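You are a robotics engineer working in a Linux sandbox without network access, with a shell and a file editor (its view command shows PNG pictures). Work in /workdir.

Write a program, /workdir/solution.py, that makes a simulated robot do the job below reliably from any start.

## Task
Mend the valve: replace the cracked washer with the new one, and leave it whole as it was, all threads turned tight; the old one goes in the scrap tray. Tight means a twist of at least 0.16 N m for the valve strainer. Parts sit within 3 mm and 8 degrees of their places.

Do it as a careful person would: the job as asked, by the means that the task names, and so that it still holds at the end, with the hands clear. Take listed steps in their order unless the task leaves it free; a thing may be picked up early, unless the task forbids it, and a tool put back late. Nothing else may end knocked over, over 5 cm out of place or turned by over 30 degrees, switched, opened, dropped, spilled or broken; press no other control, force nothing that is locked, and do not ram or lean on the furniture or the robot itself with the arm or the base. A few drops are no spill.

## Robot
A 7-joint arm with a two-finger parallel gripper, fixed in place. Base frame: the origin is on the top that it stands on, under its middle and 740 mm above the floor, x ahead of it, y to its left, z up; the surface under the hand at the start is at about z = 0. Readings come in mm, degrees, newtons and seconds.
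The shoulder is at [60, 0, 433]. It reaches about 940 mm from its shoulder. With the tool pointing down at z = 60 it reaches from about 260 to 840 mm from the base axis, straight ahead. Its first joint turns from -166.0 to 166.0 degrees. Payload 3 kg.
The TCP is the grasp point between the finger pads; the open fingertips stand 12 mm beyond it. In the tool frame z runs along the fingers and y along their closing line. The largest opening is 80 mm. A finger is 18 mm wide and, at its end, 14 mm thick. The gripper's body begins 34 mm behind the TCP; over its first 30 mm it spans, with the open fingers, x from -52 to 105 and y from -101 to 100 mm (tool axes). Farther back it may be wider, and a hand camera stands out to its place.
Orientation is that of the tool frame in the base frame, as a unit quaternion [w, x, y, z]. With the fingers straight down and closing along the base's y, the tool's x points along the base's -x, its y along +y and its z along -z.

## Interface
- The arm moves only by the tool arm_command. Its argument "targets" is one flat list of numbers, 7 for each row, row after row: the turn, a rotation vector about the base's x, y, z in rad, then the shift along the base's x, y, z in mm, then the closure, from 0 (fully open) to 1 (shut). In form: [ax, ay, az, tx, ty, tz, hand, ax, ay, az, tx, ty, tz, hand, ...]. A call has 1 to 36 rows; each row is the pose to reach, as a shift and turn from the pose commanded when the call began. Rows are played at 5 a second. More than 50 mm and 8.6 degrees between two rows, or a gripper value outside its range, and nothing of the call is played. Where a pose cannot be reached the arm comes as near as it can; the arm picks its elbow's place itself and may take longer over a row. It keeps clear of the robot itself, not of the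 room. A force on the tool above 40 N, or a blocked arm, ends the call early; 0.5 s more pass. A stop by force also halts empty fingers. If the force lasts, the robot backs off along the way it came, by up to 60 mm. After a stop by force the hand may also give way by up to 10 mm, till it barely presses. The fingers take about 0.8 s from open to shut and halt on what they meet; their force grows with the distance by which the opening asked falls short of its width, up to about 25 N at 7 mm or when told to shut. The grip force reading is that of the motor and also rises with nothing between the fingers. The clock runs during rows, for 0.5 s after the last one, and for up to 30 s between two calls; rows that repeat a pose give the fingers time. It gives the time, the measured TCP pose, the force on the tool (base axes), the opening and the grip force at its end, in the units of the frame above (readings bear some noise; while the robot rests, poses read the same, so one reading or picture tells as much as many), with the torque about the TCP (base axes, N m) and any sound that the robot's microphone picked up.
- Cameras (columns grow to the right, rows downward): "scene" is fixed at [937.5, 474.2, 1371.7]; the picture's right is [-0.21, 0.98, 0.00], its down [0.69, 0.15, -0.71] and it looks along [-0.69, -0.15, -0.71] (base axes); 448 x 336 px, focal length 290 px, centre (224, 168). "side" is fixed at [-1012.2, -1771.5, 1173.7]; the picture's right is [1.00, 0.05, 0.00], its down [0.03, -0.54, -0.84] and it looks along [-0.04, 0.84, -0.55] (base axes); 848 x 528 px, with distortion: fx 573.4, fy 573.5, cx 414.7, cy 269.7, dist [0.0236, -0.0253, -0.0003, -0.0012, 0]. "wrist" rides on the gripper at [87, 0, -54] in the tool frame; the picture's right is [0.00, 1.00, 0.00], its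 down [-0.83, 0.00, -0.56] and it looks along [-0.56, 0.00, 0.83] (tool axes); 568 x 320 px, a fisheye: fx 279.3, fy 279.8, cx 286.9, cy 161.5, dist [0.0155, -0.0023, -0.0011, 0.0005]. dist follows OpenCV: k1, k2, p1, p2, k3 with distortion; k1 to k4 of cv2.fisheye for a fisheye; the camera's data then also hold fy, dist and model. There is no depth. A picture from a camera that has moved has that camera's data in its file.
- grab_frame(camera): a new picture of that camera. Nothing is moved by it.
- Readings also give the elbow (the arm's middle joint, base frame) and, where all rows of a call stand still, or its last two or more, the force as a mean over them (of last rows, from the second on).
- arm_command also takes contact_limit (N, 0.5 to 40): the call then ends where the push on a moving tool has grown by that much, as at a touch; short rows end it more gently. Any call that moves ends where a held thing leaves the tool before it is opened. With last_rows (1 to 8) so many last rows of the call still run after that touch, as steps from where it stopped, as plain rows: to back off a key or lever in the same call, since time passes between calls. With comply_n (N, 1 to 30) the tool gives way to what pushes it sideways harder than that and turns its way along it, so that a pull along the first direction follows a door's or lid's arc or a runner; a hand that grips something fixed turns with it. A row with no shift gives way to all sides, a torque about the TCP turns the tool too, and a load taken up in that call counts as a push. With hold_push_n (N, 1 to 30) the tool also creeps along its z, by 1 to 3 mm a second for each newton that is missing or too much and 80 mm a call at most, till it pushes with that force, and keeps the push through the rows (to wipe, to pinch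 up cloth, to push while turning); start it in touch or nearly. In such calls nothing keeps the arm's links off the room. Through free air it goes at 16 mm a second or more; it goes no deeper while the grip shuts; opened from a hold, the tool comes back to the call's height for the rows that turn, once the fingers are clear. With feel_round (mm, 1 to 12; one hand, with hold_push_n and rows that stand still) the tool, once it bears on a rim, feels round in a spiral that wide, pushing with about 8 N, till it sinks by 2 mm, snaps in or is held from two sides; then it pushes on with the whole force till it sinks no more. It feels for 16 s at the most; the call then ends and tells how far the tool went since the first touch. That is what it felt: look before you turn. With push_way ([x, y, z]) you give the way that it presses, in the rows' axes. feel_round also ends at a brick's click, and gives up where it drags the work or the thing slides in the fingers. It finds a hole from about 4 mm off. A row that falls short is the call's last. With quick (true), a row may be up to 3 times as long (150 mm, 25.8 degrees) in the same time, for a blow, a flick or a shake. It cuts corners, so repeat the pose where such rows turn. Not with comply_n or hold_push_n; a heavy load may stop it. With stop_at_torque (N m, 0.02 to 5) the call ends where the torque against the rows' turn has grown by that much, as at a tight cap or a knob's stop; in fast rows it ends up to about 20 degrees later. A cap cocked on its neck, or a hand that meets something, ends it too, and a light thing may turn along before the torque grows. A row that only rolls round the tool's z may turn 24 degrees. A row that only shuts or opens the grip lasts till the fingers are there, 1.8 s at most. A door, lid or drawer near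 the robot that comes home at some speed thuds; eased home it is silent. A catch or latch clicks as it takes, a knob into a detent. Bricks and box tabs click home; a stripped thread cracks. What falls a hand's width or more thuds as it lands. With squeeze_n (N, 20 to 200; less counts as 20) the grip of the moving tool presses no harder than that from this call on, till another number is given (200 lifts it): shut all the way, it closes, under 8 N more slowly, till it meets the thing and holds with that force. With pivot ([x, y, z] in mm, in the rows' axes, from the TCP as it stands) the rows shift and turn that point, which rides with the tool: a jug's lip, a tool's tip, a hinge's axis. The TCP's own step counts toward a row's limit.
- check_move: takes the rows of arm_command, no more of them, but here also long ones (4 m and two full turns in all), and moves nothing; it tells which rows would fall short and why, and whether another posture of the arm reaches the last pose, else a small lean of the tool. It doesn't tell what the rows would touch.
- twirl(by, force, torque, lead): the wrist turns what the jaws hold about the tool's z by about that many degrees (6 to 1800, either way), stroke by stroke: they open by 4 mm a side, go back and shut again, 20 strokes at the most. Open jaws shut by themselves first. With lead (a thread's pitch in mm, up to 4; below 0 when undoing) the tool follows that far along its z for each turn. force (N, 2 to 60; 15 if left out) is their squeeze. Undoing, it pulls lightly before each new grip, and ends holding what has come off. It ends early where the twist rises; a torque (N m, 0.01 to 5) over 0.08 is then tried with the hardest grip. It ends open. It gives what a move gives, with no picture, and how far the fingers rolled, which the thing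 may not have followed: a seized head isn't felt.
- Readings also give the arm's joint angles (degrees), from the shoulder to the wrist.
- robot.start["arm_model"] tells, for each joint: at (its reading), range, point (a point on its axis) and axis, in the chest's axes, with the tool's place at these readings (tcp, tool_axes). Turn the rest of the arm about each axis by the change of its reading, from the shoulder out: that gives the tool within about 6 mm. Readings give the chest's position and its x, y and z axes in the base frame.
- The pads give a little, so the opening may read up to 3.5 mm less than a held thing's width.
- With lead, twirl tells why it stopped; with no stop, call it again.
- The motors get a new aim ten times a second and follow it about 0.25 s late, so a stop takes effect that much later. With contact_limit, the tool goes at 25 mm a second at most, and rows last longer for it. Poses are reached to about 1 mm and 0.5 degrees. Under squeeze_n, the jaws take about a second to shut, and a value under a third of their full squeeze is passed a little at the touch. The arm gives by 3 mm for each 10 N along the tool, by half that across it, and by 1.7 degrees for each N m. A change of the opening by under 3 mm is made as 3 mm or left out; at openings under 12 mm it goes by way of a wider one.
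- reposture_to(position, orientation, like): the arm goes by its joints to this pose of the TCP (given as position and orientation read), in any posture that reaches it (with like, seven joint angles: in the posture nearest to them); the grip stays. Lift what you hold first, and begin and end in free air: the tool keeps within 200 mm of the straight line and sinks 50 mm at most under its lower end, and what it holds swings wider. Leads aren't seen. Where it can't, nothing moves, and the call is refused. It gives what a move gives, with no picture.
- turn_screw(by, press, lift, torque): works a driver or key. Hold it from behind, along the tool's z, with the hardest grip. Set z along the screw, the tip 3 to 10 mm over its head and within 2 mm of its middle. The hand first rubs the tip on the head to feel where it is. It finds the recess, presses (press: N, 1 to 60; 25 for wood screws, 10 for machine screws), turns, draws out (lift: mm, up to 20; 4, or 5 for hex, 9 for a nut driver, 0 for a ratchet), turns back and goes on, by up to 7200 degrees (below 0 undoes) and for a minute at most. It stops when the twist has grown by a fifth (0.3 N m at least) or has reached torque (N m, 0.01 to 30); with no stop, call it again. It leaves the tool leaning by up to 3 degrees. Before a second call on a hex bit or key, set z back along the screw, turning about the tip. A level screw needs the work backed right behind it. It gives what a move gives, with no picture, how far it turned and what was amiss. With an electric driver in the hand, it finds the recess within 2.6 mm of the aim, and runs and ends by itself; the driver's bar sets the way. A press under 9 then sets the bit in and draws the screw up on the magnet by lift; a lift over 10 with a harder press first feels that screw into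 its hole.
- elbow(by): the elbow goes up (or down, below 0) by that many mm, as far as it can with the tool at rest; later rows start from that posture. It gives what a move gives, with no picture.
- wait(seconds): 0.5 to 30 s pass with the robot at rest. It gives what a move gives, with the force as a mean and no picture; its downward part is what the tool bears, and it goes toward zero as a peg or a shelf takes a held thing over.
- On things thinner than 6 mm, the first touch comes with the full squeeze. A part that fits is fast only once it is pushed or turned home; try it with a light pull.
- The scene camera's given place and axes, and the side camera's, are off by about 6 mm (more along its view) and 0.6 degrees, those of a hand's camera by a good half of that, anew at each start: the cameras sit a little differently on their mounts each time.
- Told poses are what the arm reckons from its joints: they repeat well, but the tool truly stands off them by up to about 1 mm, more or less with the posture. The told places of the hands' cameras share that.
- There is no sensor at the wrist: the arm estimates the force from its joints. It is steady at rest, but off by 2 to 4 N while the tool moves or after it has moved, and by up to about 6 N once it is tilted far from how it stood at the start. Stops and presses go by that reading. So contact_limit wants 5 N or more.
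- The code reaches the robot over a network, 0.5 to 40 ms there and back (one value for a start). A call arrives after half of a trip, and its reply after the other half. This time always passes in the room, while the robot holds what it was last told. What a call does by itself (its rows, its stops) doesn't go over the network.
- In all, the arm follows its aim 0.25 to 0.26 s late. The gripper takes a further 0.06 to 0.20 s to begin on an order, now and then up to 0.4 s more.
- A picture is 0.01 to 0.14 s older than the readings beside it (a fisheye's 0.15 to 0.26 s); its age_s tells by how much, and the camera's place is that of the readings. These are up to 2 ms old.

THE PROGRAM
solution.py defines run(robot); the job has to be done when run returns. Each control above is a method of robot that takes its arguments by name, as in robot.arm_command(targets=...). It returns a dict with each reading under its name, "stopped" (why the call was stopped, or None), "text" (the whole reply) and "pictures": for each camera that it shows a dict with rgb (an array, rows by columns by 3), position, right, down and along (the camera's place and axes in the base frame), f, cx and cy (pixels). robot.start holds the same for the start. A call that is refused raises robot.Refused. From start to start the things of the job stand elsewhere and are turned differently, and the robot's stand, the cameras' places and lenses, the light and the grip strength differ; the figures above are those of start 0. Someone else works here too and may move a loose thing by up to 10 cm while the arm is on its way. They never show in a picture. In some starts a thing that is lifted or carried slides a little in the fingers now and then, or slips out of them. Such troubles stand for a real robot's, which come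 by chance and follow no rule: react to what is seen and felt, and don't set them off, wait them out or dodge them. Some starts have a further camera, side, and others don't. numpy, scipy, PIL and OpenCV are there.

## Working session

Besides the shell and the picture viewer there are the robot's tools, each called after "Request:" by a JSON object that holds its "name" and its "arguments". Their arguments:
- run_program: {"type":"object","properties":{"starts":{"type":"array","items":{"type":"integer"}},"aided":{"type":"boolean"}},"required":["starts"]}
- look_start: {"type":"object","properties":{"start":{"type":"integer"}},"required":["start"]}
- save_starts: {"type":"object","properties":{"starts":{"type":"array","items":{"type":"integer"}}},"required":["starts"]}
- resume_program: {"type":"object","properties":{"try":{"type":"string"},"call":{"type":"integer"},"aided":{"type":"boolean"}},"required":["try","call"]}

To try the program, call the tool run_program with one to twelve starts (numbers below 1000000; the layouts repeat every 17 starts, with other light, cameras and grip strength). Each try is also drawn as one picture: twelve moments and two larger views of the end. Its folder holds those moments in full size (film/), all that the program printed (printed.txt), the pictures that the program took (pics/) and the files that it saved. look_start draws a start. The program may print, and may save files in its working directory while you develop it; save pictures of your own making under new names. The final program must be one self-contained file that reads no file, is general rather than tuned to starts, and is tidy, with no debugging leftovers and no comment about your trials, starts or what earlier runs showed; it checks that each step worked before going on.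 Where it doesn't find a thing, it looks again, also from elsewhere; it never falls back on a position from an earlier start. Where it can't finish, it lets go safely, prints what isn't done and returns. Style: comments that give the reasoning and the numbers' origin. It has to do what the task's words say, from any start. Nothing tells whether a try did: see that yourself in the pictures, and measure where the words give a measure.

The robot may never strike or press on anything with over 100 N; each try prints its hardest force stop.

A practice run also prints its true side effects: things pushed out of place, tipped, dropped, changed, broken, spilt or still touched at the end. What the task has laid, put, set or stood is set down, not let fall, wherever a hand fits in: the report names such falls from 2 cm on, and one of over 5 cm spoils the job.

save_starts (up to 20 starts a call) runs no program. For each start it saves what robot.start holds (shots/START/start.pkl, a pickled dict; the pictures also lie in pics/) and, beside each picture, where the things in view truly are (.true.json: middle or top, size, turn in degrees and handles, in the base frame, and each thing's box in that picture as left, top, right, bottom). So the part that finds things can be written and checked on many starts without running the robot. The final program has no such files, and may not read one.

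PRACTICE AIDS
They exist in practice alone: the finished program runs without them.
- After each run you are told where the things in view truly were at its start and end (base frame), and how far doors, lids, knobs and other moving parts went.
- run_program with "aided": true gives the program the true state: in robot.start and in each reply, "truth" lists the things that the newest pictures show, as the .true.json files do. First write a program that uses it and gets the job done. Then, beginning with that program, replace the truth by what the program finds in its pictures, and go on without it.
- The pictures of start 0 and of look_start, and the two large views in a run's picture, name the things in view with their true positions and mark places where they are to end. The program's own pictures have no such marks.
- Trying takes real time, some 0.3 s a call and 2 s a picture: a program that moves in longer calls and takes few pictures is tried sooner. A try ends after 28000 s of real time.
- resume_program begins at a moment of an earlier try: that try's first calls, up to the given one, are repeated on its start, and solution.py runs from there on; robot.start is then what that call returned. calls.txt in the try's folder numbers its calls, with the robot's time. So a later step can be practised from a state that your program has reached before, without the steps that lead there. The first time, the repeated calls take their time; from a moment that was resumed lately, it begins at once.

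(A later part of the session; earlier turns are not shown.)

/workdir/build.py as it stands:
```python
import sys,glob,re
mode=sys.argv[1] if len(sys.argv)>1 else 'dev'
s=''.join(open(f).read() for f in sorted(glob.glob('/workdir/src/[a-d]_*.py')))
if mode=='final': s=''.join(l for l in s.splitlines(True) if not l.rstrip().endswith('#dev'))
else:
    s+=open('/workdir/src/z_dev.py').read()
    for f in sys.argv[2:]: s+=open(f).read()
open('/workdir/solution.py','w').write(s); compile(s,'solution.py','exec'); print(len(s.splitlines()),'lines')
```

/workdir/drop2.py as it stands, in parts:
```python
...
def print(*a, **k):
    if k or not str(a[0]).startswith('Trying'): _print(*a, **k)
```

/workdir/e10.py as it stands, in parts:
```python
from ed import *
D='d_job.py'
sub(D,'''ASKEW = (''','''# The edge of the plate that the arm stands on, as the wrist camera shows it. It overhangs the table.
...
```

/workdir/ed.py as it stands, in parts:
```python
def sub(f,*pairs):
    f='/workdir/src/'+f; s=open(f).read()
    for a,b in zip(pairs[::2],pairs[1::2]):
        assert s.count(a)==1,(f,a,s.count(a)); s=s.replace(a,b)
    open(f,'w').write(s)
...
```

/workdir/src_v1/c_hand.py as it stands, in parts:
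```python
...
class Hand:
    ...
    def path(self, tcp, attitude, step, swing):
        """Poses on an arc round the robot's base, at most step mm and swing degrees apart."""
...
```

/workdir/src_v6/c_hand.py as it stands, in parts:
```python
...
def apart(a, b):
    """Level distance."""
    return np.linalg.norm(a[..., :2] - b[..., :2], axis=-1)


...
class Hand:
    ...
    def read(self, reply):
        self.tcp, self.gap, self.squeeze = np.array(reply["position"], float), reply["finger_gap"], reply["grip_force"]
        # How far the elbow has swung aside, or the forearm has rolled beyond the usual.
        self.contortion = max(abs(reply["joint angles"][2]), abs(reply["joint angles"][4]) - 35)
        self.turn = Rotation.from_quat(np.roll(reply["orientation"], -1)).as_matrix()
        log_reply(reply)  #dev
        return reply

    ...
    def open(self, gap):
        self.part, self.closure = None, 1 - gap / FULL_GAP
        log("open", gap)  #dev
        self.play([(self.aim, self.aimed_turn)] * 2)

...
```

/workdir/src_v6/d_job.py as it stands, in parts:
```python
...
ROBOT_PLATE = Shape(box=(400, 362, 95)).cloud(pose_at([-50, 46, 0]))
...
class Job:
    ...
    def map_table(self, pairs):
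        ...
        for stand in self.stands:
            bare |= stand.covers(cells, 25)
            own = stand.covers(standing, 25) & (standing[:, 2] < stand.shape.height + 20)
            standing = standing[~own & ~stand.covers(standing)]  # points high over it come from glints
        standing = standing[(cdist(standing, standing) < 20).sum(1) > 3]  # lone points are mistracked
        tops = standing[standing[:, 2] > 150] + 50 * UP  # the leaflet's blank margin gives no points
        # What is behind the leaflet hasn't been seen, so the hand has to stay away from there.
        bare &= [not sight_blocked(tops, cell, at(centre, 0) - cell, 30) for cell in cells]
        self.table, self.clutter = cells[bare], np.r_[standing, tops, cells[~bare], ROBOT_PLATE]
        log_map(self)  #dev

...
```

```bash
cd /workdir && head -c 1500 runs/043_start144/calls.txt; echo; head -c 1800 runs/043_start144/log.txt; echo; ls shots | head -80 | tr '\n' ' '; python - <<'E'
import json,glob
for f in glob.glob('/workdir/shots/8/**/*.true.json',recursive=True)[:1]:
    d=json.load(open(f))
    print(json.dumps(d)[:1800])
E
```

```text
1 1.0 s arm_command
2 2.7 s arm_command
3 2.7 s check_move
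4 3.5 s arm_command
5 3.5 s check_move
6 5.2 s arm_command
7 6.3 s wait
8 6.3 s grab_frame
9 13.5 s arm_command
10 14.5 s wait
11 14.6 s grab_frame
12 15.6 s arm_command
13 16.6 s wait
14 16.6 s grab_frame
15 20.2 s arm_command
16 21.3 s wait
17 21.3 s grab_frame
18 22.3 s arm_command
19 23.3 s wait
20 23.4 s grab_frame
21 27.1 s arm_command
22 28.2 s wait
23 28.2 s grab_frame
24 29.2 s arm_command
25 30.2 s wait
26 30.3 s grab_frame
27 31.5 s arm_command
28 32.5 s wait
29 32.5 s grab_frame
30 34.2 s arm_command
31 35.3 s wait
32 35.3 s grab_frame
33 39.5 s arm_command
34 40.6 s wait
35 40.6 s grab_frame
36 44.9 s arm_command
37 45.9 s wait
38 46.0 s grab_frame
39 49.8 s arm_command
40 50.8 s wait
41 50.9 s grab_frame
42 58.6 s check_move
43 59.4 s arm_command
44 60.4 s wait
45 60.4 s grab_frame
46 64.8 s check_move
47 65.9 s arm_command
48 66.7 s arm_command
49 69.4 s arm_command
50 72.2 s arm_command
51 73.8 s arm_command
52 80.5 s arm_command
53 81.7 s arm_command
54 87.7 s arm_command
55 89.3 s arm_command
56 96.1 s arm_command
57 97.4 s arm_command
58 103.4 s arm_command
59 105.6 s arm_command
60 111.6 s arm_command
61 112.8 s arm_command
62 118.7 s arm_command
63 120.0 s arm_command
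64 126.0 s arm_command
65 127.1 s arm_command
66 133.1 s arm_command
67 134.9 s arm_command
68 140.9 s arm_command
69 142.0 s arm_command
70 142.8 s arm_command
71 143.9 s arm_command
72 149.9 s arm_command
73 151.7 s arm_command
74 
   t 0.0 p [395.9, 280.5, 281.6] F [0.0, 0.0, 0.0] Tz 0.0 gap 80.0 0.0 j [ 37  -4   3 149   0  35  40] 
open 80
   t 1.0 p [395.8, 280.5, 281.6] F [0.0, -0.1, 0.0] Tz 0.0 gap 80.0 0.0 j [ 37  -4   3 149   0  35  40] 
move [395.9 280.5 450. ] [-39.86   0.     0.  ] 
   t 2.7 p [395.7, 280.0, 450.6] F [-2.6, -1.7, -0.5] Tz -0.06 gap 80.0 0.0 j [ 36 -20   4 137   1  63  39] 
move [395.9 280.5 450. ] [-39.86   0.     0.  ] 
   t 3.5 p [395.7, 280.0, 450.3] F [-2.5, -2.0, -0.3] Tz -0.06 gap 80.0 0.0 j [ 36 -20   4 137   1  63  39] 
move [344.   237.16 450.  ] [ 0 12  0] 
   t 5.2 p [344.3, 237.0, 450.2] F [0.2, -0.4, 0.2] Tz 0.01 gap 80.0 0.0 j [ 42 -25  -2 139   0  77   0] 
   t 6.3 p [344.2, 237.0, 450.1] F [-1.0, -0.6, 0.7] Tz -0.03 gap 80.0 0.0 j [ 42 -25  -2 139   0  77   0] 
LOOK 0 cpu 0.66 drift [ 0.2  -0.16  0.1 ]
FIT 0 valve 0.63 [438.16 215.13  -0.55] tilt 0.0 ['grey'] mid [438.2 215.1  64.9] OK
move [423.91 198.36 420.  ] [-70   8   0] 
   t 13.5 p [424.3, 198.4, 419.6] F [-1.8, -0.6, 1.4] Tz -0.17 gap 80.0 0.0 j [ 26 -21   0 142   8  62  63] 
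   t 14.5 p [424.1, 198.0, 420.1] F [-2.2, -0.9, 0.6] Tz -0.19 gap 80.0 0.0 j [ 26 -21   0 142   8  62  63] 
LOOK 1 cpu 5.11 drift [ 0.19 -0.36  0.1 ]
move [452.41 231.89 420.  ] [-70   8   0] 
   t 15.6 p [452.8, 232.2, 419.9] F [-1.2, -1.1, 0.5] Tz -0.23 gap 80.0 0.1 j [ 27 -13   1 134   8  62  63] 
   t 16.6 p [452.7, 231.9, 420.1] F [-1.0, -1.5, 0.2] Tz -0.23 gap 80.0 0.0 j [ 27 -13   1 135   8  62  63] 
LOOK 2 cpu 5.16 drift [0.29 0.01 0.1 ]
move [459.8  211.17 420.  ] [50  8  0] 
   t 20.2 p [459.5, 211.0, 420.4] F [-1.8, -0.9, 0.4] Tz -0.16 gap 80.0 0.1 j [ 34 -13  -4 134  -7  65 -44] 
   t 21.3 p [459.7, 211.2, 420.1] F [-1.2, -0.9, 0.5] Tz -0.17 gap 80.0 0.1 j [ 34 -13  -4 133  -7  65 -44] 
LOOK 3 cpu 5.21 drift [-0
0 1 10 11 12 13 14 15 16 17 18 19 198 2 20 200 201 202 203 204 205 206 207 208 209 21 210 211 212 213 215 22 23 232 24 249 25 26 266 27 28 283 29 3 30 31 32 33 4 45 5 6 62 7 79 8 9 {"time_s": 0.0, "things": [{"name": "foot valve", "centre": [437.0, 216.0, 63.0], "size": [120.0, 100.0, 125.0], "yaw": -124.0, "tilt": 0, "foot_top_z": [0.0, 125.0], "box": [206, -55, 337, 60]}, {"name": "new washer", "centre": [561.0, 360.0, 9.0], "size": [33.0, 33.0, 9.0], "yaw": 127.0, "tilt": 0, "foot_top_z": [4.0, 13.0], "box": [361, 80, 385, 104]}, {"name": "valve strainer", "centre": [437.0, 216.0, 95.0], "size": [52.0, 52.0, 73.0], "yaw": -124.0, "tilt": 0, "foot_top_z": [58.0, 131.0], "box": [235, -23, 294, 33]}, {"name": "scrap tray inside", "top": [351.0, 95.0, 4.0], "size": [100.0, 100.0], "yaw": -133.0}, {"name": "foot valve leaflet", "centre": [648.0, 31.0, 133.0], "size": [420.0, 193.0, 265.0], "yaw": -128.0, "tilt": 0, "foot_top_z": [0.0, 265.0], "box": [-26, 6, 297, 354]}, {"name": "valve parts dish", "centre": [561.0, 360.0, 5.0], "size": [140.0, 130.0,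 10.0], "yaw": -143.0, "tilt": 0, "foot_top_z": [0.0, 10.0], "box": [310, 26, 427, 147]}, {"name": "scrap tray", "centre": [351.0, 95.0, 13.0], "size": [110.0, 110.0, 25.0], "yaw": -133.0, "tilt": 0, "foot_top_z": [0.0, 25.0], "box": [106, -117, 242, 14]}]}
```

```bash
cd /workdir && cat src/c_hand.py
```

```text
# ---------------------------------------------------------------------------------------------
# The hand. Its attitude is (twist, pitch, roll) in degrees. The twist is the way that the camera
# looks, counted from straight away from the robot; a positive pitch raises the camera's side.

TWISTS = range(-100, 191, 10)  # the last joint allows -119 to 209
EASY_TWIST = 30  # near the middle of that range


class Mishap(Exception):
    """A step went wrong in a way that another look and another try may mend."""


class OutOfReach(Mishap):
    """The arm doesn't get where it should."""


def azimuth(point):
    return np.degrees(np.arctan2(point[1] - SHOULDER[1], point[0] - SHOULDER[0]))


def apart(a, b):
    """Level distance."""
    return np.linalg.norm(a[..., :2] - b[..., :2], axis=-1)


def wrist(tcp, turn):
    """The wrist joint: by the arm's model 207 mm behind the TCP and 88 mm toward the robot."""
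    out, along = heading(azimuth(tcp)), turn[:, 2]
    return tcp - 207 * along - 88 * unit(out - along * (out @ along))


def orientation(tcp, attitude):
    """The tool's axes for an attitude, leaning as much as the arm needs close to its base."""
    twist, pitch, roll = attitude
    asked = Rotation.from_euler("ZYX", [azimuth(tcp) + twist, pitch, roll], degrees=True).as_matrix() @ FINGERS_DOWN
    out = heading(azimuth(tcp))
    for lean in np.radians(range(45)):
        turn = Rotation.from_rotvec(lean * np.cross(UP, out)).as_matrix() @ asked
        # The arm's links are 327 and 393 mm long. The elbow's limit keeps the wrist 222 mm from
        # the shoulder, and the wrist's lets the tool bend 20 degrees outward from the forearm.
        line = wrist(tcp, turn) - SHOULDER
        span = np.linalg.norm(line)
        bend = np.arccos(min((393 ** 2 + span ** 2 - 327 ** 2) / (2 * 393 * span), 1))
        forearm = np.arctan2(line[2], line @ out) - bend
        if span > 222 and np.arctan2(turn[2, 2], turn[:, 2] @ out) - forearm < np.radians(20):
            break
    return turn


def polar(tcp, attitude):
    return np.r_[apart(tcp, SHOULDER), azimuth(tcp), tcp[2], attitude]


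def arc(start, end, step, swing):
    """Poses between two polar ones, round the robot's base, at most step mm and swing degrees apart."""
    count = 1
    while True:
        between = np.linspace(start, end, count + 1)
        points = [at(SHOULDER + row[0] * heading(row[1]), row[2]) for row in between]
        turns = Rotation.from_matrix([orientation(point, row[3:]) for point, row in zip(points, between)])
        excess = max(np.linalg.norm(np.diff(points, axis=0), axis=1).max() / step,
                     np.degrees((turns[1:] * turns[:-1].inv()).magnitude().max()) / swing)
        if excess <= 1:
            return list(zip(points, turns.as_matrix()))[1:]
        count = int(count * excess) + 1


def crowding(points, tcp, turn, gap):
    """How near the hand comes to the points and the table: 0 is well clear, 12 a near miss, over 100 a touch."""
    local = (points - tcp) @ turn
    local[:, 1] = np.abs(local[:, 1])
    # One half of the hand, after the robot's description: two corners of each box and the room it wants.
    boxes = (((-HALF_FINGER, gap / 2, -PALM), (HALF_FINGER, gap / 2 + 14, FINGERTIP), 2),  # a finger
             ((-11, gap / 2, -PALM), (11, gap / 2 + 28, -8), 2),  # its wider root
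             ((-52, 0, -130), (52, 101, -PALM), 12),  # the gripper's body
             ((0, 0, -130), (110, 55, -PALM), 12),  # the camera
             ((-55, 0, -260), (55, 55, -130), 20))  # the arm's last link
    total = max(0, 90 - np.linalg.norm(points - wrist(tcp, turn), axis=1).min(initial=90))  # the wrist, as a ball
    for low, high, margin in boxes:
        clearance = np.maximum(low - local, local - high).max(1).min(initial=margin)
        total += 12 * (1 - clearance / margin) + 100 * (clearance < 0)
        if margin > 2:
            lowest = tcp[2] + np.minimum(turn[2] * (low[0], -high[1], low[2]), turn[2] * high).sum()
            total += 6 * max(0, 5 - lowest) + 100 * (lowest < 0)
    return total


class Hand:
    """Moves the tool, and keeps track of what it holds."""

    def __init__(self, robot):
        self.robot, self.mount_error, self.closure = robot, np.zeros(6), 0.0
        self.part = None  # what it holds ...
        self.width = self.grasp = None  # ... how wide that is, and its pose in the tool frame
        self.read(robot.start)
        # Rows count from the commanded pose, which the readings miss by up to a millimetre.
        self.aim, self.aimed_turn = self.tcp, self.turn
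        self.attitude = (self.coordinates()[3], 0, 0)

    def read(self, reply):
        self.tcp, self.gap, self.squeeze = np.array(reply["position"], float), reply["finger_gap"], reply["grip_force"]
        # How far the elbow has swung aside, or the forearm has rolled beyond the usual.
        self.contortion = max(abs(reply["joint angles"][2]), abs(reply["joint angles"][4]) - 35)
        self.turn = Rotation.from_quat(np.roll(reply["orientation"], -1)).as_matrix()
        log_reply(reply)  #dev
        return reply

    def check_grip(self):
        """Raises a mishap as soon as the gap or the grip force shows that the held part is gone."""
        if self.part:
            self.part.pose = self.held_pose()
            # Empty fingers read 0.1 N, unless they are shut on each other.
            if self.squeeze < 2 or not 0.75 * self.width < self.gap < self.width + 3:
                name, self.part = self.part.name, None
                raise Mishap(f"the {name} isn't in the fingers")

    def coordinates(self):
        """The commanded pose in polar form, its twist within the last joint's range."""
        yaw, pitch, roll = Rotation.from_matrix(self.aimed_turn @ FINGERS_DOWN).as_euler("ZYX", degrees=True)
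        twist = (yaw - azimuth(self.aim) + 135) % 360 - 135
        return polar(self.aim, (twist, pitch, roll))

    def rows(self, path):
        return [float(value) for point, turn in path for value in
                (*Rotation.from_matrix(turn @ self.aimed_turn.T).as_rotvec(), *(point - self.aim), self.closure)]

    def reaches(self, legs):
        stops = [self.coordinates()] + [polar(*leg) for leg in legs]
        return self.can_follow([pose for start, end in zip(stops, stops[1:]) for pose in arc(start, end, 120, 25)])

    def can_follow(self, path):
        return "would fall short" not in self.robot.check_move(targets=self.rows(path))["text"]

    def play(self, path, **limits):
        """One call along the poses; tells whether it ran to its end."""
        reply = self.read(self.robot.arm_command(targets=self.rows(path), **limits))
        arrived = not reply["stopped"] and "out of reach" not in reply["text"]
        if arrived:
            self.aim, self.aimed_turn = path[-1]
        elif "row's line" in reply["text"]:
            way = unit(path[-1][0] - self.aim)
            self.aim = self.aim + way * ((self.tcp - self.aim) @ way)
            self.aimed_turn = min(path, key=lambda pose: np.linalg.norm(pose[0] - self.tcp))[1]
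        else:
            self.aim, self.aimed_turn = self.tcp, self.turn
        self.check_grip()
        return arrived

    def try_move(self, tcp, attitude=None, step=35, **limits):
        """Goes round the base to a pose, within the 36 rows a call and the 50 mm and 8.6 degrees a row allowed."""
        self.attitude = self.attitude if attitude is None else attitude
        log("move", tcp, np.array(self.attitude), limits or "")  #dev
        path = arc(self.coordinates(), polar(tcp, self.attitude), step, 8)
        if all(self.play(path[first:first + 36], **limits) for first in range(0, len(path), 36)):
            return True
        if attitude is not None:  # the turn was cut short
            self.attitude = (self.coordinates()[3], *attitude[1:])
        return False

    def move(self, tcp, attitude=None, **options):
        if not self.try_move(tcp, attitude, **options):
            raise OutOfReach("the arm was stopped on its way")

    def reposture(self, tcp, attitude):
        """Goes to a pose by the joints, to end with the elbow straight up; tells whether it could."""
        quaternion = np.roll(Rotation.from_matrix(orientation(tcp, attitude)).as_quat(), 1)
        posture = [float(angle) for angle in (azimuth(tcp), 0, 0, 130, 0, 60, -attitude[0])]
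        log("reposture", tcp)  #dev
        try:
            self.read(self.robot.reposture_to(position=tcp.tolist(), orientation=quaternion.tolist(), like=posture))
        except self.robot.Refused:
            return False
        self.aim, self.aimed_turn, self.attitude = self.tcp, self.turn, attitude
        return True

    def unhook(self, tcp, attitude):
        """Clears the way to a pose: an arm that is bent round the mast on its stand gets free outward and back."""
        self.try_move(at(self.aim, tcp[2]))
        side = np.sign(azimuth(self.aim))
        for _ in range(5):
            if self.reaches([(tcp, attitude)]) or self.reposture(tcp, attitude):
                return
            start = self.coordinates()
            for swing, radius in product((45, 20, 0), (400, 520, 620)):
                path = arc(start, (radius, start[1] + swing * side, tcp[2], -60 * side, 0, 0), 35, 8)
                if self.can_follow(path):
                    self.play(path)
                    self.attitude = (-60 * side, 0, 0)
                    break

    def move_high(self, tcp, attitude):
        """Rises and goes to a pose high above the table, with the elbow back over the arm's plane.

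        With the elbow swung aside, the arm soon meets its joints' limits or the robot's body.
        """
        self.try_move(at(self.aim, tcp[2]))
        if self.contortion > 30 or not self.reaches([(tcp, attitude)]):
            self.reposture(tcp, attitude)
        self.move(tcp, attitude)

    def feel_to(self, z, step=3, force=6):
        """A gentle move straight up or down; tells whether the way was free.

        The force reading is off by up to 4 N, so a stop counts only if a second try gains nothing.
        """
        way = np.sign(z - self.aim[2])
        for _ in range(6):
            before = self.tcp[2]
            if self.try_move(at(self.aim, z), step=step, contact_limit=force):
                return True
            if way * (self.tcp[2] - before) < 1:
                break
        return False

    def open(self, gap):
        self.part, self.closure = None, 1 - gap / FULL_GAP
        log("open", gap)  #dev
        self.play([(self.aim, self.aimed_turn)] * 2)

    def grip(self, part, width):
        """Closes on a part, by 3 mm at least for a firm hold, and reckons how it then sits in the fingers."""
        self.open(min(part.close_to, width - 3))
        self.part, self.width, part.placed = part, width, False
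        middle, axis = (part.middle - self.tcp) @ self.turn, frames(part.pose)[:, 2] @ self.turn
        # The pads centre the part and turn it square to themselves.
        middle[1] = 0
        axis = unit(axis * ((1, 0, 1) if abs(axis[1]) < 0.7 else (0, 1, 0.01)))
        # A washer or a spring is the same either way up: its top is the end toward the palm or the camera.
        if 180 not in part.tilts and axis @ (0.26, 0, -0.97) < 0:
            axis = -axis
        across = unit(np.cross((0, 1, 0), axis))
        turn = Rotation.from_matrix(np.c_[across, np.cross(axis, across), axis])
        self.grasp = np.r_[middle - part.shape.height / 2 * axis, turn.as_rotvec()]
        self.check_grip()

    def twirl(self, **settings):
        reply = self.read(self.robot.twirl(**settings))
        self.aim, self.aimed_turn = self.tcp, self.turn
        return reply

    def held_pose(self):
        turn = Rotation.from_matrix(self.turn @ frames(self.grasp))
        return np.r_[self.tcp + self.turn @ self.grasp[:3], turn.as_rotvec()]

    def look(self):
        """A picture at rest (it is up to 0.26 s old), in which a held part is measured anew."""
        self.read(self.robot.wait(seconds=0.5))
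        self.check_grip()
        # After stops the commanded pose is only reckoned. Readings in free air pull it right again,
        # but only by a fifth while they are within the millimetre or so to which poses are reached.
        drift = self.tcp - self.aim
        self.aim = self.aim + drift * (0.2 if np.linalg.norm(drift) < 1.3 else 1)
        picture = self.robot.grab_frame(camera="wrist")["pictures"]["wrist"]
        view = View(picture, self.tcp, self.turn, self.gap, self.mount_error)
        log_view(view, drift)  #dev
        # The spring's coils blur its outline by more than the pads misplace it.
        if self.part and self.part.shape is not SPRING:
            self.measure_grasp(view)
            self.part.pose = self.held_pose()
        return view

    def measure_grasp(self, view):
        """The part may have slid between the pads or swung about their closing line."""
        shape, pose = self.part.shape, self.held_pose()
        arm = pose[:3] - shape.middle(pose)
        changes = np.array(list(product(range(-24, 25, 3), (-3, -1.5, 0, 1.5, 3))))
        swings = np.radians(changes[:, :1]) * self.turn[:, 1]
        shifts = np.cross(swings, arm) + changes[:, 1:] * self.turn[:, 0]
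        poses = np.array([nudged(pose, change) for change in np.c_[shifts, swings]])
        slides = np.array(list(product([0], (-0.5, 0, 0.5), np.arange(-8, 12, 0.4))))
        # Of poses that look alike, the least change is the likeliest.
        scores = match(view, shape, poses, slides @ self.turn.T)
        scores -= (np.abs(changes) @ (0.012, 0.05))[:, None] + 0.008 * np.abs(slides[:, 2])
        change, slide = np.unravel_index(scores.argmax(), scores.shape)
        pose = nudged(poses[change], pose_at(self.turn @ slides[slide]))
        pose = refine([view], shape, pose, [1, 1, 1, 0.02, 0.02, 0.02], (3, 2, 2, 1.5, 1.5))
        score = match(view, shape, pose[None]).item()
        log_fit(view, "held " + self.part.name, shape, pose, score, (pose - self.held_pose())[:3] @ self.turn, changes[change])  #dev
        if score > 0.3:  # else it shows too faintly, and the reckoned grasp is the better one
            turn = Rotation.from_matrix(self.turn.T @ frames(pose))
            self.grasp = np.r_[(pose[:3] - self.tcp) @ self.turn, turn.as_rotvec()]
```

```bash
cd /workdir && grep -n "def log_map" -A8 src/z_dev.py; cat t28.py | head -50; grep -n "def standing_points" -A40 src/*.py
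```

```text
19:def log_map(job):
20-    pickle.dump((job.clutter, [s.pose for s in job.stands], job.hand.mount_error), open('map.pkl', 'wb'))
21-_tries = []
22-def log_try(views, thing, pose, score, centre):
23-    _tries.append((score, pose, views, thing, centre))
24-def log_tries(found):
25-    _tries.sort(key=lambda t: -t[0])
26-    best = max(found, key=lambda f: f[0])[1] if found else None
27-    for i, (score, pose, views, thing, centre) in enumerate(_tries):
import glob,re,numpy as np,sys
for d in sorted(sum((glob.glob(f'runs/{p}*') for p in sys.argv[1:]),[])):
    try: L=open(d+'/log.txt').read().split('\n')
    except: continue
    for i,l in enumerate(L):
        m=re.match(r'FIT (\d+) held (.*?) (-?[\d.]+) \[.*?\] tilt ([\d.]+) \[(.*?)\] ?(.*)',l)
        if m:
            s=np.array(m[5].split(),float)
            if np.abs(s).max()>1.8 or (m[6] and not m[6].startswith(('[0.','[ 0.'))) or float(m[3])<0.3: print(d[5:],m[1],m[2],m[3],'tilt',m[4],s,m[6])
        if 'held thing left' in l: print(d[5:],'   SLIP',L[i+1][7:30],l[:40])
src/b_things.py:157:def standing_points(first, second):
src/b_things.py-158-    """Points above the table, from corners that are tracked between two neighbouring views."""
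src/b_things.py-159-    grey = [cv2.createCLAHE(2, (4, 4)).apply(view.smooth.mean(-1).astype(np.uint8)) for view in (first, second)]
src/b_things.py-160-    corners = cv2.goodFeaturesToTrack(grey[0], 2500, 0.001, 4)
src/b_things.py-161-    tracked = cv2.calcOpticalFlowPyrLK(grey[0], grey[1], corners, None, winSize=(15, 15), maxLevel=4)[0]
src/b_things.py-162-    back = cv2.calcOpticalFlowPyrLK(grey[1], grey[0], tracked, None, winSize=(15, 15), maxLevel=4)[0]
src/b_things.py-163-    a, b, base = first.rays(corners[:, 0]), second.rays(tracked[:, 0]), second.eye - first.eye
src/b_things.py-164-    across = np.cross(a, b)
src/b_things.py-165-    points = first.eye + a * ((np.cross(base, b) * across).sum(1) / ((across ** 2).sum(1) + 1e-12))[:, None]
src/b_things.py-166-    # A sound track leads back to its corner, and its two rays meet. Points close by are on the fingers.
src/b_things.py-167-    sound = (np.abs(back - corners).max((1, 2)) < 0.5) & (np.abs(unit(across) @ base) < 1)
src/b_things.py-168-    return points[sound & (points[:, 2] > 20) & (points[:, 2] < first.tcp[2] - 80)]
```

```bash
cd /workdir && cat > t40.py <<'E'
# clearance of logged low hand poses from the true leaflet
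import pickle,numpy as np,json,glob,re,sys
sys.path.insert(0,'/workdir')
import importlib.util
src=''.join(l for f in sorted(glob.glob('src/[a-d]_*.py')) for l in open(f) if not l.rstrip().endswith('#dev'))
S={'__name__':'S'}
import types
M=types.ModuleType('S'); sys.modules['S']=M; exec(src,M.__dict__)
def leaf(n):
    for f in glob.glob(f'shots/{n%17}/**/*.true.json',recursive=True):
        for t in json.load(open(f))['things']:
            if 'leaflet' in t['name']: return t
if __name__=='__main__':
    import cv2
    d=sys.argv[1]; n=int(d.split('start')[1]); t=leaf(n); print(t)
    cl,st,_=pickle.load(open(f'runs/{d}/map.pkl','rb'))
    y=np.radians(t['yaw']); u=np.array([np.cos(y),np.sin(y)]); v=np.array([-u[1],u[0]])
    P=cl[:,:2]-t['centre'][:2]; L=np.c_[P@u,P@v,cl[:,2]]
    m=(abs(L[:,0])<300)&(abs(L[:,1])<200)
    im=np.full((420,1100,3),255,np.uint8)
    for a,b,z in L[m]:
        c=(int(min(255,z)),0,int(max(0,255-z))) if z>0 else (0,160,0)
        cv2.circle(im,(int(320+a),int(210+b)),2,c,-1); cv2.circle(im,(int(860+b),int(400-z)),2,c,-1)
    cv2.rectangle(im,(320-210,210-96),(320+210,210+96),(0,0,0)); cv2.rectangle(im,(860-96,400-265),(860+96,400),(0,0,0))
    for p in ([436,20],st[0][:2]):
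        q=np.array(p)-t['centre'][:2]; cv2.circle(im,(int(320+q@u),int(210+q@v)),6,(0,0,0),2)
    cv2.imwrite('v/m.png',im)
E
python t40.py 043_start144
```

```text
{'name': 'foot valve leaflet', 'centre': [648.0, 31.0, 133.0], 'size': [420.0, 193.0, 265.0], 'yaw': -128.0, 'tilt': 0, 'foot_top_z': [0.0, 265.0], 'box': [-26, 6, 297, 354]}
```

View /workdir/v/m.png

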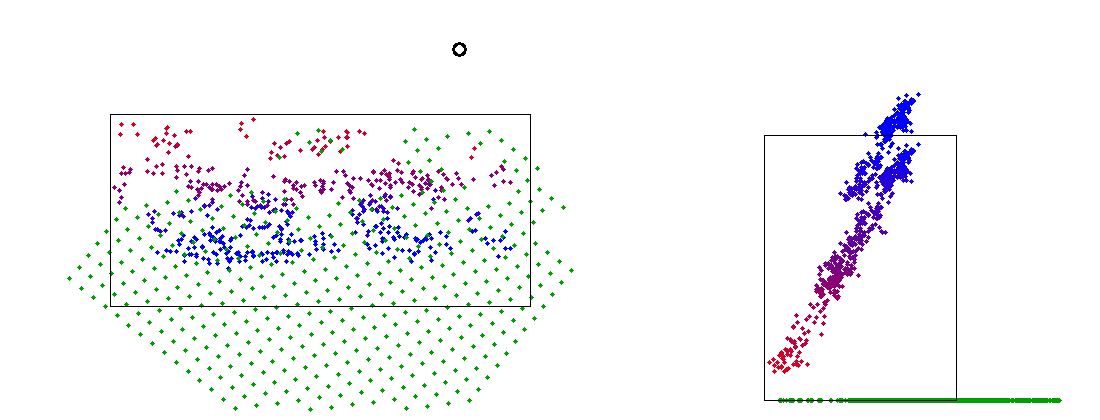

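```bash
cd /workdir && grep -n "^def unit" -A4 src/a_vision.py; grep -n "^def square_grid" -A8 src/*.py; cat > t41.py <<'E'
from t40 import *
unit,UP=M.unit,M.UP
def leaflet_points(points):
    high = points[points[:, 2] > 80]
    if len(high) < 30:
        return high
    a, b, c = np.random.default_rng(0).choice(high, (3, 500))
    normals = np.cross(b - a, c - a)
    near = np.abs(normals @ points.T - (normals * a).sum(1)[:, None]) < 10 * np.linalg.norm(normals, axis=1)[:, None]
    flat = points[near[near.sum(1).argmax()]]
    middle = np.median(flat, 0)
    flat = flat[M.apart(flat, middle) < 330]
    middle = flat.mean(0)
    normal = np.linalg.svd(flat - middle, full_matrices=False)[2][2]
    level = unit(np.cross(UP, normal))
    slope = np.cross(normal, level)
    along = (flat - middle) @ level
    return np.array([middle + s * level + (z - middle[2]) * slope / slope[2]
                     for s in np.arange(along.min() - 15, along.max() + 25, 20) for z in np.arange(20, flat[:, 2].max() + 40, 20)])
def standing_of(d):
    cl,st,_=pickle.load(open(f'{d}/map.pkl','rb'))
    k=np.argmax(cl[:,2]==0) if (cl[:,2]==0).any() else len(cl)
    for n in range(k,-1,-1):
        if n+(cl[:n,2]>150).sum()<=k: break
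    return cl[:n],st
if __name__=='__main__':
  for d in sorted(sum((glob.glob(f'runs/{p}*') for p in sys.argv[1:]),[]),key=lambda d:int(d.split('start')[1])%17):
    try: s,st=standing_of(d)
    except Exception as e: continue
    n=int(d.split('start')[1]); t=leaf(n)
    y=np.radians(t['yaw']); u=np.array([np.cos(y),np.sin(y)]); v=np.array([-u[1],u[0]])
    F=leaflet_points(s); P=F[:,:2]-t['centre'][:2]; L=np.c_[P@u,P@v,F[:,2]]
    lo=L[L[:,2]<21]; hi=L[L[:,2]>L[:,2].max()-1]
    print(d[5:].replace('start',''),n%17,len(s),[int(x) for x in t['size']],'u',int(L[:,0].min()),int(L[:,0].max()),'vlo',int(lo[:,1].min()),int(lo[:,1].max()),'vhi',int(hi[:,1].min()),int(hi[:,1].max()),'z',int(hi[0,2]))
E
python t41.py 036 037 038 043
```

```text
50:def unit(vectors):
51-    return vectors / (np.linalg.norm(vectors, axis=-1, keepdims=True) + 1e-12)
52-
53-
54-def frames(poses):
src/b_things.py:59:def square_grid(reach, step):
src/b_things.py-60-    steps = step * np.arange(-round(reach / step), round(reach / step) + 1)
src/b_things.py-61-    return np.array([(x, y, 0) for x in steps for y in steps])
src/b_things.py-62-
src/b_things.py-63-
src/b_things.py-64-def tint(view, shape, pose):
src/b_things.py-65-    """The colour just inside a shape's outline, by name. A colour cast keeps the channels within 1.6 to 1."""
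src/b_things.py-66-    _, pixels, _, seen = view.outline(shape, pose[None], shape.size / 24)
src/b_things.py-67-    if not seen.any():
036_102 0 397 [420, 193, 265] u -227 215 vlo -90 -84 vhi 74 80 z 300
038_119 0 412 [420, 193, 265] u -221 220 vlo -86 -81 vhi 69 74 z 300
043_153 0 590 [420, 193, 265] u -223 216 vlo -87 -87 vhi 73 74 z 300
036_103 1 400 [420, 193, 265] u -209 212 vlo -89 -83 vhi 73 78 z 300
038_120 1 419 [420, 193, 265] u -382 218 vlo -91 -86 vhi 73 78 z 300
043_154 1 353 [420, 193, 265] u -242 221 vlo -90 -80 vhi 69 79 z 300
036_104 2 648 [420, 193, 265] u -354 206 vlo -93 -90 vhi 72 75 z 300
038_121 2 721 [420, 193, 265] u -348 212 vlo -90 -87 vhi 64 68 z 280
043_155 2 714 [420, 193, 265] u -358 222 vlo -91 -88 vhi 71 75 z 300Traceback (most recent call last):
  File "/workdir/t41.py", line 31, in <module>
    y=np.radians(t['yaw']); u=np.array([np.cos(y),np.sin(y)]); v=np.array([-u[1],u[0]])
                 ~^^^^^^^
TypeError: 'NoneType' object is not subscriptable
```

```bash
cd /workdir && python - <<'E'
s=open('t40.py').read()
s=s.replace("for f in glob.glob(f'shots/{n%17}/**/*.true.json',recursive=True):","for f in [f for f in glob.glob('shots/*/**/*.true.json',recursive=True) if int(f.split('/')[1])%17==n%17]:")
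open('t40.py','w').write(s)
s=open('t41.py').read()
s=s.replace("normals @ points.T","normals @ high.T").replace("flat = points[near","flat = high[near").replace("    y=np.radians","    if t is None: print(d,'no truth'); continue\n    y=np.radians").replace("[int(x) for x in t['size']],","")
open('t41.py','w').write(s)
E
python t41.py 036 037 038 043
```

```text
036_102 0 397 u -225 215 vlo -85 -82 vhi 73 76 z 300
038_119 0 412 u -214 226 vlo -87 -84 vhi 71 74 z 300
043_153 0 590 u -217 223 vlo -92 -88 vhi 72 76 z 300
036_103 1 400 u -209 212 vlo -90 -86 vhi 74 79 z 300
038_120 1 419 u -232 207 vlo -91 -90 vhi 75 76 z 300
043_154 1 353 u -232 229 vlo -87 -80 vhi 70 77 z 300
036_104 2 648 u -354 206 vlo -88 -87 vhi 70 72 z 300
038_121 2 721 u -345 214 vlo -90 -87 vhi 65 68 z 280
043_155 2 714 u -349 210 vlo -86 -86 vhi 71 72 z 300
036_105 3 560 u -315 207 vlo -90 -77 vhi 64 77 z 280
038_122 3 450 u -215 227 vlo -89 -81 vhi 59 67 z 280
036_106 4 460 u -227 214 vlo -89 -83 vhi 78 83 z 300
038_106 4 470 u -222 220 vlo -92 -82 vhi 68 78 z 300
038_123 4 319 u -212 208 vlo -85 -83 vhi 72 74 z 300
036_107 5 455 u -220 219 vlo -87 -87 vhi 71 71 z 300
038_124 5 469 u -218 222 vlo -88 -85 vhi 75 77 z 300
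036_108 6 478 u -218 223 vlo -88 -82 vhi 57 63 z 280
038_125 6 540 u -221 220 vlo -92 -85 vhi 69 77 z 300
036_109 7 449 u -225 216 vlo -94 -89 vhi 76 81 z 300
038_126 7 383 u -184 216 vlo -87 -85 vhi 62 64 z 280
037_110 8 434 u -226 196 vlo -90 -83 vhi 61 69 z 280
043_144 8 520 u -215 207 vlo -86 -78 vhi 60 68 z 280
037_111 9 403 u -219 222 vlo -89 -84 vhi 72 77 z 300
043_145 9 364 u -220 221 vlo -86 -80 vhi 70 75 z 300
037_112 10 415 u -400 202 vlo -100 -89 vhi 59 70 z 280
043_146 10 681 u -368 213 vlo -90 -84 vhi 71 77 z 300
036_113 11 612 u -317 203 vlo -90 -87 vhi 75 79 z 300
043_147 11 648 u -216 204 vlo -88 -85 vhi 74 78 z 300
runs/037_start114 no truth
runs/043_start148 no truth
037_115 13 404 u -195 224 vlo -85 -84 vhi 74 74 z 300
043_149 13 533 u -231 210 vlo -89 -83 vhi 72 78 z 300
037_116 14 377 u -221 219 vlo -88 -86 vhi 74 75 z 300
043_150 14 385 u -235 245 vlo -85 -83 vhi 62 64 z 280
038_117 15 386 u -209 211 vlo -87 -85 vhi 75 77 z 300
043_151 15 419 u -205 216 vlo -89 -84 vhi 67 72 z 300
037_118 16 618 u -239 220 vlo -84 -82 vhi 73 74 z 300
043_152 16 90 u -207 173 vlo -92 -87 vhi 62 67 z 280
```

```bash
cd /workdir && cat ed.py && python - <<'E'
from ed import *
sub('b_things.py','''    return points[sound & (points[:, 2] > 20) & (points[:, 2] < first.tcp[2] - 80)]
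''','''    return points[sound & (points[:, 2] > 20) & (points[:, 2] < first.tcp[2] - 80)]


def whole_leaflet(standing):
    """Points all over the leaning leaflet. Only its print gives standing points, but these give its plane."""
    high = standing[standing[:, 2] > 80]
    if len(high) < 30:
        return high
    # Of the steep planes through three of the points, it is the one that most others lie within 10 mm of.
    a, b, c = np.random.default_rng(0).choice(high, (3, 500))
    normals = unit(np.cross(b - a, c - a))
    steep = np.hypot(normals[:, :1], normals[:, 1:2]) > 0.6
    near = steep & (np.abs(normals @ high.T - (normals * a).sum(1, keepdims=True)) < 10)
    best = near.sum(1).argmax()
    if near[best].sum() < 30:
        return high
    flat, level = high[near[best]], unit(np.cross(UP, normals[best]))
    middle, slope = flat.mean(0), np.cross(normals[best], level)
    left, right = np.percentile((flat - middle) @ level, (2, 98))
    # It stands on the table, and reaches some 30 mm beyond its print.
    return np.array([middle + along * level + (z - middle[2]) * slope / slope[2]
                     for along in np.arange(left - 30, right + 40, 20) for z in range(20, int(flat[:, 2].max()), 20)])
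''')
sub('d_job.py','''        self.table, self.clutter = cells[bare], np.r_[standing, tops, cells[~bare], ROBOT_PLATE]
''','''        self.table = cells[bare]
        self.clutter = np.r_[standing, tops, cells[~bare], whole_leaflet(standing), ROBOT_PLATE]
''')
E
sed -i 's/F=leaflet_points(s)/F=M.whole_leaflet(s)/' t41.py; python t41.py 038 043 037; awk 'length>120' src/[a-d]*.py | grep -v '#dev'
```

```text
def sub(f,*pairs):
    f='/workdir/src/'+f; s=open(f).read()
    for a,b in zip(pairs[::2],pairs[1::2]):
        assert s.count(a)==1,(f,a,s.count(a)); s=s.replace(a,b)
    open(f,'w').write(s)
def between(f,a,b,new):
    f='/workdir/src/'+f; s=open(f).read(); i=s.index(a); j=s.index(b,i+1) if b else len(s); open(f,'w').write(s[:i]+new+s[j:])
038_119 0 412 u -213 226 vlo -90 -90 vhi 51 52 z 260
043_153 0 590 u -225 214 vlo -90 -87 vhi 48 51 z 260
038_120 1 419 u -229 211 vlo -90 -90 vhi 51 52 z 260
043_154 1 353 u -229 211 vlo -86 -81 vhi 49 53 z 260
038_121 2 721 u -233 207 vlo -90 -87 vhi 40 44 z 240
043_155 2 714 u -228 212 vlo -87 -84 vhi 47 50 z 260
038_122 3 450 u -219 222 vlo -89 -79 vhi 35 44 z 240
038_106 4 470 u -236 226 vlo -93 -82 vhi 44 56 z 260
038_123 4 319 u -230 210 vlo -83 -81 vhi 49 50 z 260
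038_124 5 469 u -223 217 vlo -90 -84 vhi 49 55 z 260
038_125 6 540 u -225 216 vlo -92 -86 vhi 47 53 z 260
038_126 7 383 u -183 216 vlo -85 -83 vhi 37 39 z 240
043_144 8 520 u -213 209 vlo -83 -72 vhi 34 44 z 240
037_110 8 434 u -228 193 vlo -89 -81 vhi 37 45 z 240
043_145 9 364 u -222 218 vlo -82 -77 vhi 45 50 z 260
037_111 9 403 u -220 222 vlo -91 -82 vhi 47 55 z 260
043_146 10 681 u -236 205 vlo -92 -86 vhi 48 54 z 260
037_112 10 415 u -230 192 vlo -99 -90 vhi 38 47 z 240
043_147 11 648 u -183 198 vlo -90 -84 vhi 50 55 z 260
runs/043_start148 no truth
runs/037_start114 no truth
043_149 13 533 u -227 214 vlo -91 -85 vhi 50 57 z 260
037_115 13 404 u -208 232 vlo -87 -85 vhi 40 42 z 240
043_150 14 385 u -235 224 vlo -83 -81 vhi 38 39 z 240
037_116 14 377 u -226 215 vlo -90 -83 vhi 35 42 z 240
038_117 15 386 u -216 224 vlo -92 -91 vhi 55 56 z 260
043_151 15 419 u -214 226 vlo -86 -82 vhi 44 48 z 260
043_152 16 90 u -336 186 vlo -99 -88 vhi 35 47 z 240
037_118 16 618 u -222 218 vlo -82 -81 vhi 39 40 z 240
```

```bash
cd /workdir && python build.py dev && cat sm.sh slip.sh
```

```text
1540 lines
# sm.sh RUN... : events only
for r in "$@"; do for d in runs/$r*; do echo "## $d"; grep -E "^(MISS|MISHAP|STOP|FORCED|plan [0-9]{2,})" $d/log.txt | sed -E 's/ +/ /g; s/ row.*valve off/ off/; s/(\.[0-9])[0-9]/\1/g' | grep -v "isn't in the fingers" | cut -c1-90; done; done
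for r in "$@"; do for d in runs/$r*; do grep -q "isn't in the fingers" $d/log.txt || continue; echo "## $d"; grep -v "^LOOK\|^plan\|^FIT" $d/log.txt | grep -B4 "isn't in the fingers" | sed -E "s/ +/ /g; s/ j \[[^]]*\]//; s/ Tz [-0-9.]*//; s/ F \[[^]]*\]//; s/(\.[0-9])[0-9]/\1/g" | cut -c1-110; done; done
```

Request:
{"name": "run_program", "arguments": {"starts": [144,156,157,158,159,160]}}

```text
start 144: the program ran to its end; ended at 523 s after 312 calls; force stops 0; side effects: none; picture: runs/044_start144/film.png
truly, at the start (base frame, mm): foot valve middle [437.0, 216.0, 63.0], turned -124.0 degrees; new washer middle [561.0, 360.0, 9.0], turned 127.0 degrees; valve strainer middle [437.0, 216.0, 95.0], turned -124.0 degrees; scrap tray inside top [351.0, 95.0, 4.0], turned -133.0 degrees; valve parts dish middle [561.0, 360.0, 5.0], turned -143.0 degrees; scrap tray middle [351.0, 95.0, 13.0], turned -133.0 degrees; foot valve leaflet middle [648.0, 31.0, 133.0], turned -128.0 degrees
truly, at the end (base frame, mm): foot valve middle [436.0, 216.0, 63.0], turned -126.0 degrees; new washer middle [436.0, 216.0, 80.0], turned 119.0 degrees; valve strainer middle [436.0, 216.0, 95.0], turned -77.0 degrees; cracked washer middle [351.0, 94.0, 9.0], turned -142.0 degrees; scrap tray inside top [351.0, 95.0, 4.0], turned -133.0 degrees; scrap tray middle [351.0, 95.0, 13.0], turned -133.0 degrees; valve parts dish middle [561.0, 360.0, 5.0], turned -143.0 degrees; foot valve leaflet middle [648.0, 31.0, 133.0], turned -128.0 degrees
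truly, parts that move: pink sewing box left lid wing turns from 90 (shut) to 0 (open) degrees: 0 at the start, 0 to 0 on the way, 0 at the end; pink sewing box lid turns from 90 (shut) to 0 (open) degrees: 0 at the start, 0 to 0 on the way, 0 at the end; pink sewing box right lid wing turns from 90 (shut) to 0 (open) degrees: 0 at the start, 0 to 0 on the way, 0 at the end; pink sewing box lid flap turns from 90 (shut) to 0 (open) degrees: 0 at the start, 0 to 0 on the way, 0 at the end
The valve is mended.

start 156: the program ran to its end; ended at 496 s after 302 calls; force stops 0; side effects: none; picture: runs/044_start156/film.png
truly, at the start (base frame, mm): foot valve middle [453.0, 155.0, 63.0], turned -150.0 degrees; new washer middle [594.0, 257.0, 9.0], turned 134.0 degrees; valve strainer middle [453.0, 155.0, 95.0], turned -150.0 degrees; scrap tray inside top [351.0, -28.0, 4.0], turned -145.0 degrees; yellow banana plug middle [501.0, -277.0, 45.0], turned -135.0 degrees; foot valve leaflet middle [672.0, 4.0, 133.0], turned -139.0 degrees; blue banana plug middle [472.0, -306.0, 45.0], turned -135.0 degrees; scrap tray middle [351.0, -28.0, 13.0], turned -145.0 degrees; red banana plug middle [443.0, -335.0, 45.0], turned -135.0 degrees; yellow test lead middle [356.0, -277.0, 13.0]; red test lead middle [337.0, -286.0, 18.0]; black banana plug middle [414.0, -364.0, 45.0], turned -135.0 degrees; blue test lead middle [327.0, -306.0, 14.0]; red banana plug middle [385.0, -393.0, 45.0], turned -135.0 degrees; homework circuit board middle [442.0, -421.0, 62.0], turned -135.0 degrees; black test lead middle [281.0, -346.0, 18.0]
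truly, at the end (base frame, mm): foot valve middle [453.0, 155.0, 63.0], turned -153.0 degrees; new washer middle [453.0, 155.0, 80.0], turned 126.0 degrees; valve strainer middle [453.0, 155.0, 95.0], turned -100.0 degrees; cracked washer middle [350.0, -28.0, 9.0], turned -177.0 degrees; scrap tray inside top [351.0, -28.0, 4.0], turned -145.0 degrees; foot valve leaflet middle [672.0, 4.0, 133.0], turned -139.0 degrees; valve parts dish middle [594.0, 257.0, 5.0], turned -136.0 degrees; scrap tray middle [351.0, -28.0, 13.0], turned -145.0 degrees
truly, parts that move: pink sewing box inner wall turns from 90 (shut) to 0 (open) degrees: 0 at the start, 0 to 0 on the way, 0 at the end; pink sewing box wall top turns from 90 (shut) to 0 (open) degrees: -0 at the start, -0 to -0 on the way, -0 at the end; pink sewing box front wall turns from 90 (shut) to 0 (open) degrees: -0 at the start, -0 to -0 on the way, -0 at the end; pink sewing box left front ear turns from 90 (shut) to 0 (open) degrees: -0 at the start, -0 to -0 on the way, -0 at the end; pink sewing box left side turns from 90 (shut) to 0 (open) degrees: 0 at the start, 0 to 0 on the way, 0 at the end; pink sewing box back wall turns from 90 (shut) to 0 (open) degrees: -0 at the start, -0 to -0 on the way, -0 at the end; pink sewing box left back ear turns from 90 (shut) to 0 (open) degrees: 0 at the start, 0 to 0 on the way, 0 at the end; pink sewing box left lid wing turns from 90 (shut) to 0 (open) degrees: 0 at the start, 0 to 0 on the way, 0 at the end
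The valve is mended.

start 157: the program ran to its end; ended at 512 s after 298 calls; force stops 0; side effects: none; picture: runs/044_start157/film.png
truly, at the start (base frame, mm): foot valve middle [481.0, 181.0, 63.0], turned -30.0 degrees; new washer middle [294.0, 235.0, 9.0], turned -112.0 degrees; valve strainer middle [481.0, 181.0, 95.0], turned -30.0 degrees; scrap tray inside top [650.0, 266.0, 4.0], turned -22.0 degrees; valve parts dish middle [294.0, 235.0, 5.0], turned -22.0 degrees; scrap tray middle [650.0, 266.0, 13.0], turned -22.0 degrees
truly, at the end (base frame, mm): foot valve middle [481.0, 180.0, 63.0], turned -32.0 degrees; new washer middle [481.0, 181.0, 80.0], turned -137.0 degrees; valve strainer middle [481.0, 180.0, 95.0], turned 21.0 degrees; cracked washer middle [652.0, 268.0, 9.0], turned -28.0 degrees; scrap tray inside top [650.0, 266.0, 4.0], turned -22.0 degrees; scrap tray middle [650.0, 266.0, 13.0], turned -22.0 degrees; valve parts dish middle [294.0, 235.0, 5.0], turned -22.0 degrees; foot valve leaflet middle [472.0, 479.0, 133.0], turned 2.0 degrees
truly, parts that move: pink sewing box inner wall turns from 90 (shut) to 0 (open) degrees: 0 at the start, 0 to 0 on the way, 0 at the end; pink sewing box wall top turns from 90 (shut) to 0 (open) degrees: -0 at the start, -0 to -0 on the way, -0 at the end; pink sewing box front wall turns from 90 (shut) to 0 (open) degrees: -0 at the start, -0 to -0 on the way, -0 at the end; pink sewing box left front ear turns from 90 (shut) to 0 (open) degrees: -0 at the start, -0 to -0 on the way, -0 at the end; pink sewing box left side turns from 90 (shut) to 0 (open) degrees: 0 at the start, 0 to 0 on the way, 0 at the end; pink sewing box left back ear turns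 from 90 (shut) to 0 (open) degrees: 0 at the start, 0 to 0 on the way, 0 at the end; pink sewing box back wall turns from 90 (shut) to 0 (open) degrees: -0 at the start, -0 to -0 on the way, -0 at the end
The valve is mended.

start 158: the program ran to its end; ended at 616 s after 333 calls; force stops 0; side effects: none; picture: runs/044_start158/film.png
truly, at the start (base frame, mm): foot valve middle [481.0, 214.0, 63.0], turned 18.0 degrees; new washer middle [293.0, 200.0, 9.0], turned -113.0 degrees; valve strainer middle [481.0, 214.0, 95.0], turned 18.0 degrees; scrap tray inside top [647.0, 206.0, 4.0], turned -7.0 degrees; yellow fish t-shirt middle [72.0, 426.0, 32.0], its own corners (two of the hem, then the upper outer ends) [[81.0, 408.0, 21.0], [87.0, 429.0, 1.0], [12.0, 445.0, 1.0], [177.0, 450.0, 8.0]], the middle of its top edge [76.0, 488.0, 1.0], 19% lying open; valve parts dish middle [293.0, 200.0, 5.0], turned -23.0 degrees; foot valve leaflet middle [472.0, 473.0, 133.0], turned -11.0 degrees
truly, at the end (base frame, mm): foot valve middle [481.0, 214.0, 63.0], turned 16.0 degrees; new washer middle [480.0, 214.0, 80.0], turned -128.0 degrees; valve strainer middle [481.0, 214.0, 95.0], turned 78.0 degrees; cracked washer middle [648.0, 208.0, 9.0], turned 10.0 degrees; scrap tray inside top [647.0, 206.0, 4.0], turned -7.0 degrees; foot valve leaflet middle [472.0, 473.0, 133.0], turned -11.0 degrees; scrap tray middle [647.0, 206.0, 13.0], turned -7.0 degrees; valve parts dish middle [293.0, 200.0, 5.0], turned -23.0 degrees
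Trying again: the strainer isn't in the fingers.
The valve is mended.

start 159: the program ran to its end; ended at 514 s after 322 calls; force stops 0; side effects: none; picture: runs/044_start159/film.png
truly, at the start (base frame, mm): foot valve middle [499.0, -180.0, 63.0], turned -86.0 degrees; new washer middle [371.0, -41.0, 9.0], turned -149.0 degrees; valve strainer middle [499.0, -180.0, 95.0], turned -86.0 degrees; scrap tray inside top [596.0, -296.0, 4.0], turned -48.0 degrees; foot valve leaflet middle [656.0, -22.0, 133.0], turned -41.0 degrees; valve parts dish middle [371.0, -41.0, 5.0], turned -59.0 degrees; yellow fish t-shirt middle [352.0, 250.0, 32.0], its own corners (two of the hem, then the upper outer ends) [[346.0, 232.0, 21.0], [364.0, 242.0, 1.0], [323.0, 306.0, 1.0], [443.0, 193.0, 8.0]], the middle of its top edge [399.0, 291.0, 1.0], 19% lying open; scrap tray middle [596.0, -296.0, 13.0], turned -48.0 degrees
truly, at the end (base frame, mm): foot valve middle [498.0, -180.0, 63.0], turned -88.0 degrees; new washer middle [497.0, -180.0, 80.0], turned -165.0 degrees; valve strainer middle [498.0, -180.0, 95.0], turned -99.0 degrees; cracked washer middle [597.0, -296.0, 9.0], turned -94.0 degrees; scrap tray inside top [596.0, -296.0, 4.0], turned -48.0 degrees; foot valve leaflet middle [656.0, -22.0, 133.0], turned -41.0 degrees; scrap tray middle [596.0, -296.0, 13.0], turned -48.0 degrees; valve parts dish middle [371.0, -41.0, 5.0], turned -59.0 degrees
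truly, parts that move: pink sewing box lid turns from 90 (shut) to 0 (open) degrees: 0 at the start, 0 to 0 on the way, 0 at the end; pink sewing box right lid wing turns from 90 (shut) to 0 (open) degrees: 0 at the start, 0 to 0 on the way, 0 at the end; pink sewing box left lid wing turns from 90 (shut) to 0 (open) degrees: 0 at the start, 0 to 0 on the way, 0 at the end; pink sewing box lid flap turns from 90 (shut) to 0 (open) degrees: 0 at the start, 0 to 0 on the way, 0 at the end
The valve is mended.

start 160: the program ran to its end; ended at 494 s after 291 calls; force stops 0; side effects: none; picture: runs/044_start160/film.png
truly, at the start (base frame, mm): foot valve middle [167.0, -444.0, 63.0], turned -78.0 degrees; new washer middle [190.0, -241.0, 9.0], turned -176.0 degrees; valve strainer middle [167.0, -444.0, 95.0], turned -78.0 degrees; scrap tray inside top [190.0, -600.0, 4.0], turned -78.0 degrees
truly, at the end (base frame, mm): foot valve middle [167.0, -444.0, 63.0], turned -79.0 degrees; new washer middle [167.0, -443.0, 80.0], turned 158.0 degrees; valve strainer middle [167.0, -444.0, 95.0], turned -28.0 degrees; cracked washer middle [190.0, -601.0, 9.0], turned -69.0 degrees; scrap tray inside top [190.0, -600.0, 4.0], turned -78.0 degrees; foot valve leaflet middle [385.0, -368.0, 133.0], turned -89.0 degrees; scrap tray middle [190.0, -600.0, 13.0], turned -78.0 degrees; valve parts dish middle [190.0, -241.0, 5.0], turned -86.0 degrees
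The valve is mended.
```

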